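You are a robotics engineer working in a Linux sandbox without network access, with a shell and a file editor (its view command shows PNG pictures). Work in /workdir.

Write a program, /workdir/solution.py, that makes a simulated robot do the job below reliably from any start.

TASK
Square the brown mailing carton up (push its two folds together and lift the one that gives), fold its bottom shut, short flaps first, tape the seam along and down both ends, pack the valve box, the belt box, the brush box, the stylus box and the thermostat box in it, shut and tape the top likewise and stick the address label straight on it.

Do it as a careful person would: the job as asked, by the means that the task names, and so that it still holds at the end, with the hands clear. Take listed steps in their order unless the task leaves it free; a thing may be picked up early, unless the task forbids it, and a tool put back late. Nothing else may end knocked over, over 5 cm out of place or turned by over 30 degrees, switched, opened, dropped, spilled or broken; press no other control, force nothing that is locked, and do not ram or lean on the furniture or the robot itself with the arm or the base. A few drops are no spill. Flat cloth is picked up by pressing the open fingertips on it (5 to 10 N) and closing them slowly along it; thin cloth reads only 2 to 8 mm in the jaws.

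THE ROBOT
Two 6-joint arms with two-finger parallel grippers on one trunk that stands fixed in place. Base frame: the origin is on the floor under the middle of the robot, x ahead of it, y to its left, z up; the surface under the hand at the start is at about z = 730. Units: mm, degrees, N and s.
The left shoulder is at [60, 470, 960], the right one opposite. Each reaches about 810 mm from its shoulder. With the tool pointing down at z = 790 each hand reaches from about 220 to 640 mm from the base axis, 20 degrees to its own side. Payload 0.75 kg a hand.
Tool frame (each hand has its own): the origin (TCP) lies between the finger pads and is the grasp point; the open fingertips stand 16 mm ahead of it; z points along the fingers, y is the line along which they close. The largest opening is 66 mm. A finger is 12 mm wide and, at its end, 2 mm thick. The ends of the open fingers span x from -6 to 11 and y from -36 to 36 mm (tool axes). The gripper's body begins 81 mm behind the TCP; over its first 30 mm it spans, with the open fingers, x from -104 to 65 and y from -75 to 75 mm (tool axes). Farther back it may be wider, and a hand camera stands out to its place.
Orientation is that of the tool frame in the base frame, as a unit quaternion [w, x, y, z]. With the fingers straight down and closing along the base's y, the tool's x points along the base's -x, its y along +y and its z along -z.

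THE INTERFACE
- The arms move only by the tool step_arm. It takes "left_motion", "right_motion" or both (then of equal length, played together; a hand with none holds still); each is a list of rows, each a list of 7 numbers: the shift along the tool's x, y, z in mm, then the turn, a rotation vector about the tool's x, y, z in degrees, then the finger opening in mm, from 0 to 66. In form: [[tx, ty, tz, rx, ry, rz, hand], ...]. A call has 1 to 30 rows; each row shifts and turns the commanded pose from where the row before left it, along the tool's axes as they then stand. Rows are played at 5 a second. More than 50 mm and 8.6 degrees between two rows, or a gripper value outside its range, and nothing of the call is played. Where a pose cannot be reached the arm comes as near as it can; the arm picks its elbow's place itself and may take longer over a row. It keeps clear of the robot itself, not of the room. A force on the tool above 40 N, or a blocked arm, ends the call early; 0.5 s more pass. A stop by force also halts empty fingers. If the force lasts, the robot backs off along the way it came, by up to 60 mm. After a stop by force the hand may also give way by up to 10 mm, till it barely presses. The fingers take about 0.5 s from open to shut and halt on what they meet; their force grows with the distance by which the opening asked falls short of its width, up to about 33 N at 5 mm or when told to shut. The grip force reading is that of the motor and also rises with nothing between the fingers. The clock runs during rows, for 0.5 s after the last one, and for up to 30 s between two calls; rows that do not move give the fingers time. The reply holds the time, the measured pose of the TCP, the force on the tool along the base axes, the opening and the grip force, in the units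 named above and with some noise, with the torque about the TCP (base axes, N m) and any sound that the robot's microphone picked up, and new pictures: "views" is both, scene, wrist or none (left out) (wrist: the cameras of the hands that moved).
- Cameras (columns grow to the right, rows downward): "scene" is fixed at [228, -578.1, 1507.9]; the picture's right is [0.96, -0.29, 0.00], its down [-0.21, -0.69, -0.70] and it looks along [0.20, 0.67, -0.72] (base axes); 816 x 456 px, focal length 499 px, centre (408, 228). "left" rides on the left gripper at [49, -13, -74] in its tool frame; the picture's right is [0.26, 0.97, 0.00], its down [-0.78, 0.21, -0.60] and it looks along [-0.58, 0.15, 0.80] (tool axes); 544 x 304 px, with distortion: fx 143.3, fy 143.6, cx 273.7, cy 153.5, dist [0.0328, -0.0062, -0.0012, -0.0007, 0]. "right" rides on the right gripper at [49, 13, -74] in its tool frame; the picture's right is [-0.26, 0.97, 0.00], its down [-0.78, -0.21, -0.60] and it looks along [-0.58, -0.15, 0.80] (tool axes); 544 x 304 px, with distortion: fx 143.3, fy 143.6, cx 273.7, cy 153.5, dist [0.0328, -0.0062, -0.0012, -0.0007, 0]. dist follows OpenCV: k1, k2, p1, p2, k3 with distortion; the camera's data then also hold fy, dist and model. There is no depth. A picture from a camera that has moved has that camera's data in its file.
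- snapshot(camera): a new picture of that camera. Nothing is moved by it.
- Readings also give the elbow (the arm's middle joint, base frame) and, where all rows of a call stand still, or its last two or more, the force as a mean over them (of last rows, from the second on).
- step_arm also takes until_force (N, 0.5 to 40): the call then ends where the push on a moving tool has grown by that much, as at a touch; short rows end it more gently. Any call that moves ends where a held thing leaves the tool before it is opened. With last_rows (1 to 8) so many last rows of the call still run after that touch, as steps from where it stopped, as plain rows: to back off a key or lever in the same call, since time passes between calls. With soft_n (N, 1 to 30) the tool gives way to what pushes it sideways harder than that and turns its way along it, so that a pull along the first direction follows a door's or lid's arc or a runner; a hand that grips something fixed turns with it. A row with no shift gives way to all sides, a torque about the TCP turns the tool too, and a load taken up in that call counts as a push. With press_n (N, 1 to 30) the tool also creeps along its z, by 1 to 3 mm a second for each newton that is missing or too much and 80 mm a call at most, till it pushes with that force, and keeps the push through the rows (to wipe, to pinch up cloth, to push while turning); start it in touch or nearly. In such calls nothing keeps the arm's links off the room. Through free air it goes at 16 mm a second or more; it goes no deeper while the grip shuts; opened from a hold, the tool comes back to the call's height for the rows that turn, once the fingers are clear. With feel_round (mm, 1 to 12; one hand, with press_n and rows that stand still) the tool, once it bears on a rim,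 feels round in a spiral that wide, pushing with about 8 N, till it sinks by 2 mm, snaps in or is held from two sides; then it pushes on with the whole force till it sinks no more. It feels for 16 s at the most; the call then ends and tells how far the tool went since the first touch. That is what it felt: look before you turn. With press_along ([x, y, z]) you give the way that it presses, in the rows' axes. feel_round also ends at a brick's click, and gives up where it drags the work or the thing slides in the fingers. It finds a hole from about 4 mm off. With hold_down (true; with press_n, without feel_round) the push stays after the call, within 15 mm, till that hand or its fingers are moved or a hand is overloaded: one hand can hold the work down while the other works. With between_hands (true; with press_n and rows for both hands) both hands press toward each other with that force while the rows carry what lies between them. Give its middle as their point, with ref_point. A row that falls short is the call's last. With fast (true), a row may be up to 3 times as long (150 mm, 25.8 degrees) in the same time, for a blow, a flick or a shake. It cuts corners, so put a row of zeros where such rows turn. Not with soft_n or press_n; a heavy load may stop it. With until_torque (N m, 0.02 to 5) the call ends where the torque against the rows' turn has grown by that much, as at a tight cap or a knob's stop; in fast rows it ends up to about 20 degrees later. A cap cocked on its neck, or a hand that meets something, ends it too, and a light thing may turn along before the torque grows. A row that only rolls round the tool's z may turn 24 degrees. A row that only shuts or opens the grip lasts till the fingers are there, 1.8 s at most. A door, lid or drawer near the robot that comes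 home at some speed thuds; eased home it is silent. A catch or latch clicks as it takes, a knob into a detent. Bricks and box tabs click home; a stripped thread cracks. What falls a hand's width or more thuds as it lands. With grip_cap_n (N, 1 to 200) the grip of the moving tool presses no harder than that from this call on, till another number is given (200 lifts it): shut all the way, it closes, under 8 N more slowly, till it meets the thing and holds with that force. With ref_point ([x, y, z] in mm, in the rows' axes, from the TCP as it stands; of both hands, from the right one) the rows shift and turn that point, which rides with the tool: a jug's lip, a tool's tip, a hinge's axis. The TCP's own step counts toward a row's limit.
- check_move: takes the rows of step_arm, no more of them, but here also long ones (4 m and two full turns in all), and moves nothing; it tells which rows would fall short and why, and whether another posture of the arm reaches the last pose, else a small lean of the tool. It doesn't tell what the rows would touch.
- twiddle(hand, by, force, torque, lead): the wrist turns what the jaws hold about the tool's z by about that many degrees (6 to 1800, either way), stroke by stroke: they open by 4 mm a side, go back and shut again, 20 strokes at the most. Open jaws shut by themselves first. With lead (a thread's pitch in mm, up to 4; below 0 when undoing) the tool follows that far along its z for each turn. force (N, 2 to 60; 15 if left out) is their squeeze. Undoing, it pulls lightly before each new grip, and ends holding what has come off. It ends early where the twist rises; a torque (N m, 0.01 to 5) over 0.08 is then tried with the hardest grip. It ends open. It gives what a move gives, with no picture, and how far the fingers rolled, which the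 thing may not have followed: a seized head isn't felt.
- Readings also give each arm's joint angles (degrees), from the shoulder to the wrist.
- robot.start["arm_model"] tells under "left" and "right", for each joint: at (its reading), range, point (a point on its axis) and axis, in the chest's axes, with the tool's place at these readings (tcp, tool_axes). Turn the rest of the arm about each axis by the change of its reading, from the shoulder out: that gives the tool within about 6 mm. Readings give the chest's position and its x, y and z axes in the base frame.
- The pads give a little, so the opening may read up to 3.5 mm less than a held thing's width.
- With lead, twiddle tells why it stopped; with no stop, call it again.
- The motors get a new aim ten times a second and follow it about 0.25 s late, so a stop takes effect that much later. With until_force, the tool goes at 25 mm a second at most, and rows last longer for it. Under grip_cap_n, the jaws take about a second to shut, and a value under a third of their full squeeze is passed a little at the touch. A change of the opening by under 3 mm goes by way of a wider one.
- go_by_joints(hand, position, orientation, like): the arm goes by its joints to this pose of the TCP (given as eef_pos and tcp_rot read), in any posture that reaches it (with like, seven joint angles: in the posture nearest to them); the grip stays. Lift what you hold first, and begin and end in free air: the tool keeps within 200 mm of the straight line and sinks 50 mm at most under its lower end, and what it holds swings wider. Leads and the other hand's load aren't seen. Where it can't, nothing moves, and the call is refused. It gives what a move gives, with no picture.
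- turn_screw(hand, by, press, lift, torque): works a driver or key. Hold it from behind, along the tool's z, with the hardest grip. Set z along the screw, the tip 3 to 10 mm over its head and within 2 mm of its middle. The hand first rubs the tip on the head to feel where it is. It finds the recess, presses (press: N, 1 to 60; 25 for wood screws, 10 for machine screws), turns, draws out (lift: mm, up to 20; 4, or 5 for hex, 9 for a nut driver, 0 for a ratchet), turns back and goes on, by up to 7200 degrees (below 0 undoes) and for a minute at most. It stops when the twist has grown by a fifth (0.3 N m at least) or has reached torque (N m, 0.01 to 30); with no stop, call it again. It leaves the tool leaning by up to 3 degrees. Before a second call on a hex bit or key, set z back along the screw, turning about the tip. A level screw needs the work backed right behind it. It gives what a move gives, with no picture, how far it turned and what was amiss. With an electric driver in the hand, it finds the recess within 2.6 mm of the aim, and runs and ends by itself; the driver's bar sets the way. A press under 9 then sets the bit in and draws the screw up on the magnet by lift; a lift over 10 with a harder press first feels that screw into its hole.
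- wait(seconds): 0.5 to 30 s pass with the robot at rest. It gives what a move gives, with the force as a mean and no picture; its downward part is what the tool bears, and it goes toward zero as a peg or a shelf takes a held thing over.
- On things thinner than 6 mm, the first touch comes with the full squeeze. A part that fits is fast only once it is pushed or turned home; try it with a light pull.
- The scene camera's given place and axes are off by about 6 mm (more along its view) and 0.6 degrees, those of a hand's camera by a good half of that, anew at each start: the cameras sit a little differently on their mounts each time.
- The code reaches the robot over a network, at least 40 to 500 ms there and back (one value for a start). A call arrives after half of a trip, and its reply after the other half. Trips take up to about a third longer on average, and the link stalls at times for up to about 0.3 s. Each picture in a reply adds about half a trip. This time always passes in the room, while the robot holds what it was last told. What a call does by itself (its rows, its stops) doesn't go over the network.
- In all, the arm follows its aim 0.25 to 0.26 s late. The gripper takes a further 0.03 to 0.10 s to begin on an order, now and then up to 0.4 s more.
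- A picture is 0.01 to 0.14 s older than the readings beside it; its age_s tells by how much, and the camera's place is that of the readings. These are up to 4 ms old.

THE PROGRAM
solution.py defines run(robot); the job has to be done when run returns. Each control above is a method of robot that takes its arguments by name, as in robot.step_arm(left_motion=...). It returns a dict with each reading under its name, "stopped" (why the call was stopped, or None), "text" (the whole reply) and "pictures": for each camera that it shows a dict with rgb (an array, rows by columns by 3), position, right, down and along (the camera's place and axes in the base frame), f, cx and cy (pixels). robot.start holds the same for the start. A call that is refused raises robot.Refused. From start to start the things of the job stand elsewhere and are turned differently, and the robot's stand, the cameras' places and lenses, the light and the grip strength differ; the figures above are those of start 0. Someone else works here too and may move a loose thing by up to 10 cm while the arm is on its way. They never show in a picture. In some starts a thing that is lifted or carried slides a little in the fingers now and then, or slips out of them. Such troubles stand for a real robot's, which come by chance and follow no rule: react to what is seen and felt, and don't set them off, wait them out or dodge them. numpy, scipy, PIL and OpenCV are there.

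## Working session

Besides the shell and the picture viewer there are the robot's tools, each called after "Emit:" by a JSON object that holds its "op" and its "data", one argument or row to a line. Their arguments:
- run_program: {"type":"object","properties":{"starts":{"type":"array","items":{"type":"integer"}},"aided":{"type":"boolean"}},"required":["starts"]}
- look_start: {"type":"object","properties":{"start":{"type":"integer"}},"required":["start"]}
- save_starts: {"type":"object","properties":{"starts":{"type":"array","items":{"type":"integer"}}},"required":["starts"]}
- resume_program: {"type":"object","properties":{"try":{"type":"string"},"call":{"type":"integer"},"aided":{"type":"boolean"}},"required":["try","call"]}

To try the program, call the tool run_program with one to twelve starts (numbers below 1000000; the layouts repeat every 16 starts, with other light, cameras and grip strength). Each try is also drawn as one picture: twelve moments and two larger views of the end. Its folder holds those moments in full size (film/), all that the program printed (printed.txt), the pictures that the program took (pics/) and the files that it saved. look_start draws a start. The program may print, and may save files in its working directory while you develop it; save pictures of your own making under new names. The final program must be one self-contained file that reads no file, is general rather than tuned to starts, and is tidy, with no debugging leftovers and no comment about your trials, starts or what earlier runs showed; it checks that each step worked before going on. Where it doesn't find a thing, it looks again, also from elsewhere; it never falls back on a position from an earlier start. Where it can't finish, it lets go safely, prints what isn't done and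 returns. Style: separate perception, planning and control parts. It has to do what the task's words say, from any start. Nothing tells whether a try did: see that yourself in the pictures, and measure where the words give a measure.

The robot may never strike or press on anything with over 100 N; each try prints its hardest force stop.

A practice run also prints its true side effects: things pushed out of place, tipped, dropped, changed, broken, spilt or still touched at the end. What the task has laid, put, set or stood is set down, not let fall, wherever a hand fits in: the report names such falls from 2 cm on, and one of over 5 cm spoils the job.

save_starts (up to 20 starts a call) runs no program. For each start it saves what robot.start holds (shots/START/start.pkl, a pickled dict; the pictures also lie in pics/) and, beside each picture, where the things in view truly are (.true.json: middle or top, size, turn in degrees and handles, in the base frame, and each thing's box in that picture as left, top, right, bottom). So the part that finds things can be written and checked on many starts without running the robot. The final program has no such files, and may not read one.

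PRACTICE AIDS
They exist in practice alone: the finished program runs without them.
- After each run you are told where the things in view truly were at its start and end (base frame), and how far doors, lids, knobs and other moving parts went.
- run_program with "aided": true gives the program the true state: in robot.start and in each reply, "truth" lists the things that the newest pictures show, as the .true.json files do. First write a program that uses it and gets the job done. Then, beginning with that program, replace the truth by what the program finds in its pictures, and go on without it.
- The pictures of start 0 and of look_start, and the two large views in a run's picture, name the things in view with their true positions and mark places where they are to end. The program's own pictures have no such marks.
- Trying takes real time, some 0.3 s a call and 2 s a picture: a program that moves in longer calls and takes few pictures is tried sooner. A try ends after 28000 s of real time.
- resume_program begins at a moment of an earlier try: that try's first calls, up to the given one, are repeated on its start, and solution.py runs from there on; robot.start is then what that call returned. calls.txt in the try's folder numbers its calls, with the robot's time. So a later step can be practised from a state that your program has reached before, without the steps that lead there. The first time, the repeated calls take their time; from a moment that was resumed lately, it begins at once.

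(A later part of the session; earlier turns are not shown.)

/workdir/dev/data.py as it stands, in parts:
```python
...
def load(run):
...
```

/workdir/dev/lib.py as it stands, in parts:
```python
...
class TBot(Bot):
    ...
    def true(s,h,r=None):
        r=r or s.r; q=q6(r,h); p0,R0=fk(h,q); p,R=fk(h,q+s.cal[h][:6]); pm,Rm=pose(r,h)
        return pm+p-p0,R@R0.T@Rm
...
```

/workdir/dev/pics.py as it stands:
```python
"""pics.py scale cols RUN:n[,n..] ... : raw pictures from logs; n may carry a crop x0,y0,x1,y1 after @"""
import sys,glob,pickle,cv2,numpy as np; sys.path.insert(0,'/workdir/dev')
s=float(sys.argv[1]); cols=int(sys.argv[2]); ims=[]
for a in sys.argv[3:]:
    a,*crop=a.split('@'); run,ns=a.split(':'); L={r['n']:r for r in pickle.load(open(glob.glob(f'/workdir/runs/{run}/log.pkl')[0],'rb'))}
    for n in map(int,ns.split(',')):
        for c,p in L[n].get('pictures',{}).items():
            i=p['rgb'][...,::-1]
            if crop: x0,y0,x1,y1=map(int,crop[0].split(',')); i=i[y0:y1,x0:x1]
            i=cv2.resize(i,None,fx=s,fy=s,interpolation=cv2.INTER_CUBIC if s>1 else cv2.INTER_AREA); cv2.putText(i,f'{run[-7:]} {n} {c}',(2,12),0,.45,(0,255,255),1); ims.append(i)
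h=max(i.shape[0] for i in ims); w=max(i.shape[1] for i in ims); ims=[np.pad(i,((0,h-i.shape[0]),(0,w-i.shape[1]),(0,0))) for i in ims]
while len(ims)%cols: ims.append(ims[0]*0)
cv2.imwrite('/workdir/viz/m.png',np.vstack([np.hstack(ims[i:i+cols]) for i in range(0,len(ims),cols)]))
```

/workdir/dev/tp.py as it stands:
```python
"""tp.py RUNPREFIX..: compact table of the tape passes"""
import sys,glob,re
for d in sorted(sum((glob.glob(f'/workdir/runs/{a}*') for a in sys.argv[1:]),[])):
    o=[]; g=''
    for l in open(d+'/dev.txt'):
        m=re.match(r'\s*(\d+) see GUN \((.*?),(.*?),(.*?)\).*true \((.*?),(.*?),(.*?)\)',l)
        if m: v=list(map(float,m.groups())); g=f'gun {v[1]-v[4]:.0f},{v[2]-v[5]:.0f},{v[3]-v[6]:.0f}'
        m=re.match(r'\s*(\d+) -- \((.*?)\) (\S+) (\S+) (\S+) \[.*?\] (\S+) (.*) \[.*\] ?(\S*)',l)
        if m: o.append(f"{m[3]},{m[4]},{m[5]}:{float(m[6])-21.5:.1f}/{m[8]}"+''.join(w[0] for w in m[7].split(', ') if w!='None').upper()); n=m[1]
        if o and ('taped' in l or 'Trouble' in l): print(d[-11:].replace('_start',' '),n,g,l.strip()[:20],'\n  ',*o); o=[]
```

```bash
cd /workdir/dev; grep -n "see GUN" ../runs/072_start3[35]/dev.txt ../runs/071_start2[58]/dev.txt; python3 tp.py 072_start24 072_start33 071_start24 072_start18 071_start18| cut -c1-420
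```

```text
../runs/072_start33/dev.txt:35:  151 see GUN (583,-381,-5.6) 0.80 74 guess (583,-380,-5.3) true (576,-386,-6.0)
../runs/072_start33/dev.txt:36:  156 see GUN (581,-379,-5.1) 0.66 53 guess (583,-381,-5.6) true (576,-386,-6.0)
../runs/072_start33/dev.txt:93:  401 see GUN (590,-377,-4.5) 0.79 73 guess (583,-381,-5.6) true (583,-382,-5.0)
../runs/072_start33/dev.txt:94:  405 see GUN (590,-377,-5.2) 0.61 48 guess (590,-377,-4.5) true (583,-382,-5.0)
../runs/072_start35/dev.txt:39:  164 see GUN (427,-474,6.9) 0.76 79 guess (429,-475,6.6) true (433,-476,7.0)
../runs/072_start35/dev.txt:40:  168 see GUN (425,-474,7.4) 0.78 58 guess (427,-474,6.9) true (433,-476,7.0)
../runs/072_start35/dev.txt:97:  409 see GUN (436,-467,8.0) 0.76 87 guess (427,-474,6.9) true (437,-469,9.0)
../runs/072_start35/dev.txt:98:  413 see GUN (429,-467,8.8) 0.80 60 guess (436,-467,8.0) true (437,-469,9.0)
../runs/071_start25/dev.txt:45:  192 see GUN (404,-415,8.3) 0.77 76 guess (408,-415,9.0) true (415,-410,10.0)
../runs/071_start25/dev.txt:46:  196 see GUN (405,-414,8.6) 0.86 68 guess (404,-415,8.3) true (415,-410,10.0)
../runs/071_start25/dev.txt:103:  446 see GUN (410,-402,14.0) 0.75 82 guess (404,-415,8.3) true (419,-397,16.0)
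../runs/071_start25/dev.txt:104:  450 see GUN (409,-402,14.0) 0.90 70 guess (410,-402,14.0) true (419,-397,16.0)
../runs/071_start28/dev.txt:37:  168 see GUN (341,-446,-3.8) 0.68 63 guess (345,-445,-3.5) true (350,-446,-3.0)
../runs/071_start28/dev.txt:38:  172 see GUN (340,-445,-3.8) 0.88 78 guess (341,-446,-3.8) true (350,-446,-3.0)
../runs/071_start28/dev.txt:96:  396 see GUN (351,-446,-4.9) 0.79 68 guess (341,-446,-3.8) true (360,-448,-5.0)
../runs/071_start28/dev.txt:97:  399 see GUN (350,-447,-5.3) 0.91 84 guess (351,-446,-4.9) true (360,-448,-5.0)
../runs/071_start28/dev.txt:124:  472 see GUN (355,-450,-5.4) 0.78 69 guess (351,-446,-4.9) true (364,-450,-5.0)
../runs/071_start28/dev.txt:125:  475 see GUN (358,-449,-5.3) 0.63 57 guess (355,-450,-5.4) true (364,-450,-5.0)
071 18 172 gun -7,3,1 taped 0.00 
   98,-6,-46:2.6/0.85 94,-7,-24:2.7/0.85R 94,-5,-4:3.0/0.73R 116,-3,20:0.5/0.04 92,-4,21:0.2/0.08 59,4,19:0.3/0.08RR 26,3,19:0.4/0.10R -28,4,18:0.4/0.06RR -56,5,17:0.4/0.41R -94,1,11:0.8/0.80R -129,0,-14:0.2/0.05R -103,8,-0:2.4/0.55 -101,3,-30:2.4/0.43 -101,5,-51:2.4/0.29
071 18 246 gun -11,2,0 taped 0.00 
   100,-5,-46:2.3/0.83 97,-7,-22:2.4/0.75 96,-4,-4:2.3/0.82 118,-4,21:0.4/0.05 93,-5,22:0.4/0.05 60,2,16:0.4/0.05RR 27,2,16:0.4/0.10R -27,3,15:0.4/0.03RR -55,6,15:0.4/0.36R -88,4,13:0.4/0.74 -130,-2,-16:0.3/0.08RR -102,8,-2:2.8/0.51S -101,5,-28:3.0/0.45 -104,4,-48:3.1/0.07
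071 24 183 gun -10,-6,-0 Trouble with "tape t 
   95,-8,-46:2.7/0.83 92,-6,-24:3.2/0.86 90,-6,-4:3.4/0.81 114,-5,19:0.9/0.15 89,-5,23:0.2/0.05R 58,5,20:0.2/0.03RR 25,3,20:0.2/0.11R -27,5,21:0.2/0.07RR -57,3,19:1.1/0.57R -95,-4,4:2.4/0.71R -127,7,-1:1.7/0.76R -132,5,-3:2.0/0.83 -148,-3,-22:1.5/0.06 -155,2,-24:1.5/0.04 -163,3,-25:1.5/0.06 -170,4,-27:1.5/0.04
071 24 248 gun -10,-7,-1 Trouble with "tape t 
   96,-4,-44:3.1/0.83 92,-8,-24:3.3/0.82 92,-4,-4:3.3/0.71 116,-4,21:0.5/0.03 91,-5,22:0.5/0.09 59,6,21:0.5/0.01RR 24,3,20:0.5/0.15R -31,4,20:0.5/0.11RR -58,4,19:1.1/0.53R -99,-4,4:2.0/0.74R -133,3,-16:1.1/0.07RR -140,3,-20:1.1/0.03 -149,3,-22:1.1/0.08 -157,3,-23:1.1/0.04 -163,4,-25:1.1/0.08 -173,5,-27:1.1/0.05
071 24 314 gun -10,-6,-1 taped 0.00 
   96,-5,-45:2.9/0.82 93,-8,-24:3.3/0.82 93,-6,-5:3.3/0.81 117,-4,21:0.6/0.09 89,-5,23:0.3/0.05 60,4,21:0.3/0.06RR 26,3,21:0.3/0.11R -28,5,21:0.3/0.14RR -59,6,20:1.0/0.61R -97,-4,5:1.8/0.68R -136,3,-8:0.6/0.05RR -105,11,-4:2.4/0.54 -100,4,-32:3.0/0.29 -102,4,-53:3.0/0.08
071 24 391 gun -9,-5,-0 Trouble with "tape t 
   97,-7,-47:2.9/0.82 93,-5,-22:3.6/0.73 90,-6,-4:3.8/0.81R 117,-3,22:0.1/0.07 91,-6,22:0.1/0.11 59,4,20:0.1/0.04RR 27,3,20:0.1/0.13R -28,3,21:0.1/0.08RR -57,5,20:0.6/0.57R -97,-2,6:1.6/0.81R -133,0,-17:1.2/0.03R -140,3,-19:1.2/0.05 -148,3,-21:1.2/0.04 -156,4,-23:1.2/0.05 -165,4,-24:1.2/0.06 -173,4,-26:1.2/0.05
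072 18 170 gun -7,-1,-0 taped 0.00 
   96,-9,-41:2.5/0.89 92,-7,-19:3.1/0.82R 90,-7,0:3.6/0.81R 117,-3,20:0.2/0.08 90,-4,21:0.1/0.05 58,3,19:0.1/0.08RR 24,3,19:0.1/0.10R -30,2,19:0.1/0.06RR -59,5,19:0.1/0.49 -97,-0,11:0.7/0.66 -132,1,-13:0.6/0.08 -107,11,-3:2.3/0.51 -101,9,-28:3.2/0.41S -98,8,-45:3.2/0.32
072 18 250 gun -10,2,-0 taped 0.00 
   98,-8,-40:2.5/0.87 94,-8,-20:2.9/0.92 93,-5,-1:3.6/0.79 120,-2,20:0.6/0.01 110,-1,22:1.4/0.58 106,-4,25:1.4/0.64 101,-5,26:1.6/0.56 97,-8,29:1.7/0.59 69,-11,34:0.1/0.00 59,6,26:1.5/0.36 25,3,25:1.5/0.44 -28,4,26:1.6/0.24 -59,4,28:0.5/0.39 -96,-3,11:1.1/0.71 -131,1,-15:0.4/0.13 -104,10,-3:2.8/0.57 -97,9,-29:3.6/0.52 -95,7,-40:3.9/0.24
072 18 326 gun -11,2,0 taped 0.00 
   95,-10,-44:3.2/0.90 92,-7,-21:3.2/0.89R 91,-6,-2:3.3/0.88R 119,-1,20:0.5/0.03 90,-2,24:0.3/0.11R 57,5,22:0.2/0.05RR 24,3,22:0.3/0.12R -29,2,21:0.3/0.05RR -58,5,20:0.2/0.63R -96,-1,10:1.0/0.66R -133,1,-16:0.5/0.01 -107,9,-4:2.4/0.53 -101,8,-31:3.3/0.51 -97,9,-44:3.6/0.32
072 18 402 gun -12,0,-1 taped 0.00 
   96,-7,-39:2.7/0.82 94,-8,-19:3.0/0.85R 93,-6,-0:3.5/0.84R 119,-1,21:0.4/0.03 91,-5,24:0.3/0.09 60,5,21:0.3/0.04RR 28,4,21:0.3/0.03R -28,2,21:0.3/0.02RR -57,6,20:0.2/0.55R -94,0,11:0.6/0.81R -130,1,-14:0.3/0.09R -104,9,-5:3.0/0.52 -98,8,-31:3.5/0.54 -97,7,-44:4.0/0.22
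072 24 197 gun -8,-5,-0 taped 0.00 
   97,-9,-37:3.0/0.78 93,-8,-15:3.5/0.68 93,-4,5:3.6/0.61 119,-2,24:0.1/0.08 94,-4,23:0.1/0.08 59,4,21:0.1/0.07RR 26,5,21:0.1/0.12R -27,4,21:0.1/0.00RR -56,6,21:0.1/0.43R -96,3,15:0.1/0.62R -129,3,-10:0.1/0.05R -103,12,0:3.1/0.40R -97,8,-26:3.8/0.38 -94,7,-36:4.3/0.14 -96,7,-43:4.3/0.11
072 24 276 gun -8,-6,-0 taped 0.00 
   95,-10,-41:3.6/0.76 90,-8,-16:3.6/0.66 89,-6,2:3.7/0.65 117,-1,22:0.2/0.09 88,-6,23:0.2/0.05 58,7,20:0.2/0.09RR 22,3,20:0.2/0.18R -30,3,20:0.2/0.03RR -60,5,19:0.9/0.58R -97,-3,7:1.4/0.61R -132,1,-17:0.7/0.18 -105,10,-6:2.8/0.41 -99,10,-30:3.7/0.36 -96,9,-44:3.8/0.06
072 24 356 gun -10,-6,-0 taped 0.00 
   95,-10,-38:3.4/0.76 91,-8,-13:3.5/0.67 90,-6,5:3.9/0.68 114,-1,23:0.3/0.02 90,-6,22:0.3/0.10 56,4,20:0.3/0.06RR 23,1,20:0.3/0.13R -31,4,20:0.3/0.05RR -59,4,20:0.4/0.48R -98,-2,11:1.0/0.58R -132,2,-12:0.2/0.00 -106,14,-1:2.7/0.33 -100,9,-26:3.3/0.35 -96,9,-42:3.7/0.25
072 24 432 gun -8,-6,-1 taped 0.00 
   96,-11,-39:3.1/0.78 88,-7,-36:3.9/0.63 85,-6,-17:4.1/0.68 85,-5,2:4.2/0.68 117,-1,22:0.5/0.02 89,-6,22:0.4/0.07 58,6,20:0.4/0.01 25,5,20:0.4/0.10 -28,4,21:0.4/0.05 -58,5,20:0.4/0.47R -95,-1,8:1.4/0.65R -133,0,-14:0.6/0.08 -104,10,-3:2.9/0.38 -98,10,-30:3.2/0.35 -96,8,-43:3.8/0.11
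072 33 186 gun 5,7,1 taped 1.00 
   102,-8,-41:2.3/1.07R 99,-8,-21:2.1/1.05 98,-5,-1:2.2/0.94R 117,-1,19:0.2/0.07 90,-5,21:0.4/0.14 59,4,20:0.4/0.11RR 26,4,20:0.4/0.18R -27,3,20:0.4/0.00RR -56,5,19:0.4/0.48R -93,2,14:0.3/0.90R -131,-1,-16:0.2/0.03R -116,6,-5:1.3/0.74R -109,7,-31:2.0/0.73R -103,9,-48:2.4/0.80
072 33 435 gun 7,5,-0 taped 1.00 
   103,-9,-40:1.7/1.07RSR 100,-7,-20:2.0/1.05SR 99,-5,1:2.5/0.94R 118,-2,22:0.1/0.07 92,-6,19:0.1/0.11 60,4,17:0.1/0.05RR 28,4,17:0.1/0.07R -27,4,17:0.1/0.08RR -57,6,17:0.1/0.42R -92,4,15:0.1/0.81R -129,0,-13:0.1/0.13R -117,3,-3:1.6/0.70R -108,7,-30:2.8/0.80RSR -103,8,-46:2.8/0.75R
```

```bash
cd /workdir/dev; python3 pics.py 2 2 071_start28:168,172 072_start35:168,413
```

```text
(no output)
```

View /workdir/viz/m.png

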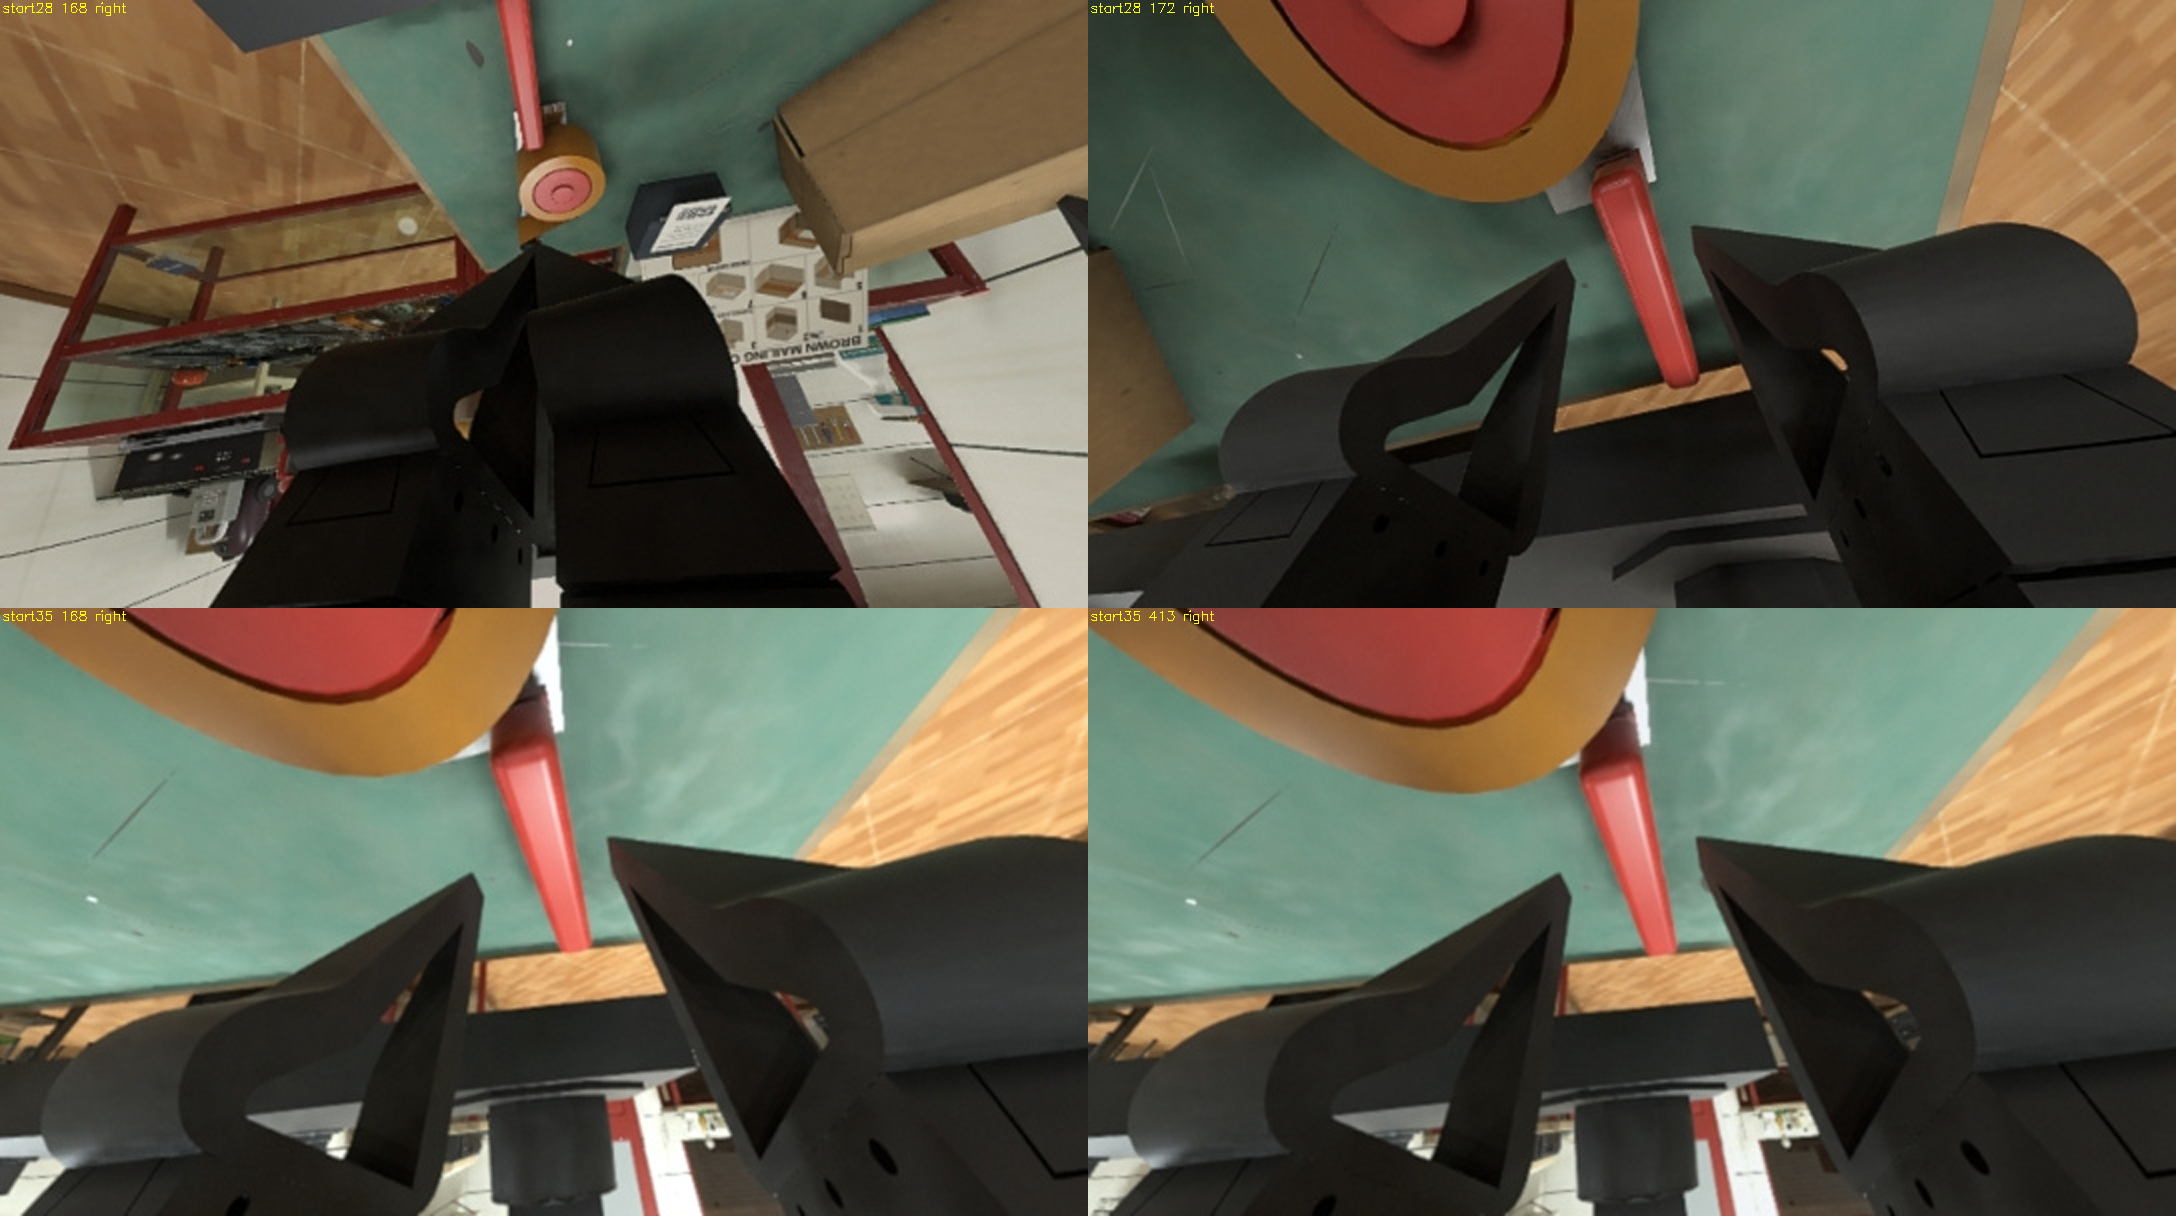

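```bash
cd /workdir; ls runs/072_start33/film runs/072_start20/film runs/072_start20/pics | head -60; python3 - <<'E'
import json,glob
for f in glob.glob('/workdir/shots/1/*.true.json')+glob.glob('/workdir/shots/1/pics/*.true.json'):
    d=json.load(open(f)); 
    for t in (d if isinstance(d,list) else d.get('things',[])):
        if 'gun' in t['name']: print(f,t)
E
grep -l "scene" runs/0[3-6]*/dev.txt 2>/dev/null | head -3; ls runs/*/v*scene*.png | wc -l; ls runs/*/v*.png | sed 's/.*v[0-9]*_//' | sort | uniq -c | sort -rn | head -40
```

```text
runs/072_start20/film:
00_0s.png
01_53s.png
02_94s.png
03_166s.png
04_279s.png
05_394s.png
06_593s.png
07_737s.png
08_913s.png
09_1128s.png
10_1262s.png
11_1354s.png

runs/072_start20/pics:
000_left.json
000_left.png
000_right.json
000_right.png
000_scene.json
000_scene.png
006_left.json
006_left.png
007_right.json
007_right.png
011_left.json
011_left.png
012_right.json
012_right.png
016_left.json
016_left.png
017_right.json
017_right.png
022_left.json
022_left.png
023_right.json
023_right.png
027_left.json
027_left.png
028_right.json
028_right.png
032_left.json
032_left.png
033_right.json
033_right.png
037_left.json
037_left.png
038_right.json
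038_right.png
040_scene.json
040_scene.png
046_left.json
046_left.png
047_right.json
047_right.png
051_left.json
051_left.png
052_right.json
052_right.png
063_left.json
314
    151 scene.png
     45 sceneheld.png
     44 scenelong.png
     37 left.png
     29 right.png
     13 scenethermostat.png
      7 scenerolled.png
      7 scenee.png
      7 scenec.png
      6 scenea.png
      4 sceneshort.png
      4 scenepeeled.png
      3 scenewall.png
      3 scenevalve.png
      3 scenecorner.png
      2 sceneflared.png
      2 scenef.png
      2 sceneend.png
      2 scened.png
      2 sceneb.png
      2 rightf.png
      2 righte.png
      2 rightd.png
      2 rightc.png
      2 rightb.png
      2 righta.png
      2 leftwall.png
      2 leftcorner.png
      1 sceneup.png
      1 scenestylus.png
      1 scenelift.png
      1 scenecut.png
      1 scenebrush.png
      1 scenebent.png
      1 scenebelt.png
      1 leftend.png
      1 leftcut.png
```

```bash
cd /workdir; ls runs/*/v*{wall,corner,end,cut}.png; python3 - <<'E'
import cv2,glob,numpy as np
fs=sorted(glob.glob('/workdir/runs/*/v*scenewall.png'))[:2]+sorted(glob.glob('/workdir/runs/*/v*scenecorner.png'))[:1]+sorted(glob.glob('/workdir/runs/*/v*leftwall.png'))[:1]+sorted(glob.glob('/workdir/runs/*/v*leftcorner.png'))[:1]+['/workdir/runs/072_start20/film/11_1354s.png']
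ims=[cv2.resize(cv2.imread(f),(1088,608),interpolation=cv2.INTER_CUBIC) for f in fs]
cv2.imwrite('/workdir/viz/m.png',np.vstack([np.hstack(ims[i:i+2]) for i in (0,2,4)]))
E
```

```text
runs/040_start0/v105_scenecorner.png
runs/040_start0/v106_leftcorner.png
runs/040_start0/v110_scenewall.png
runs/040_start0/v111_leftwall.png
runs/040_start0/v116_scenecut.png
runs/040_start0/v117_leftcut.png
runs/047_start0/v300_scenecorner.png
runs/047_start0/v301_leftcorner.png
runs/047_start0/v305_scenewall.png
runs/047_start0/v306_leftwall.png
runs/047_start0/v311_sceneend.png
runs/047_start0/v312_leftend.png
runs/048_start0/v300_scenecorner.png
runs/048_start0/v304_scenewall.png
runs/048_start0/v309_sceneend.png
```

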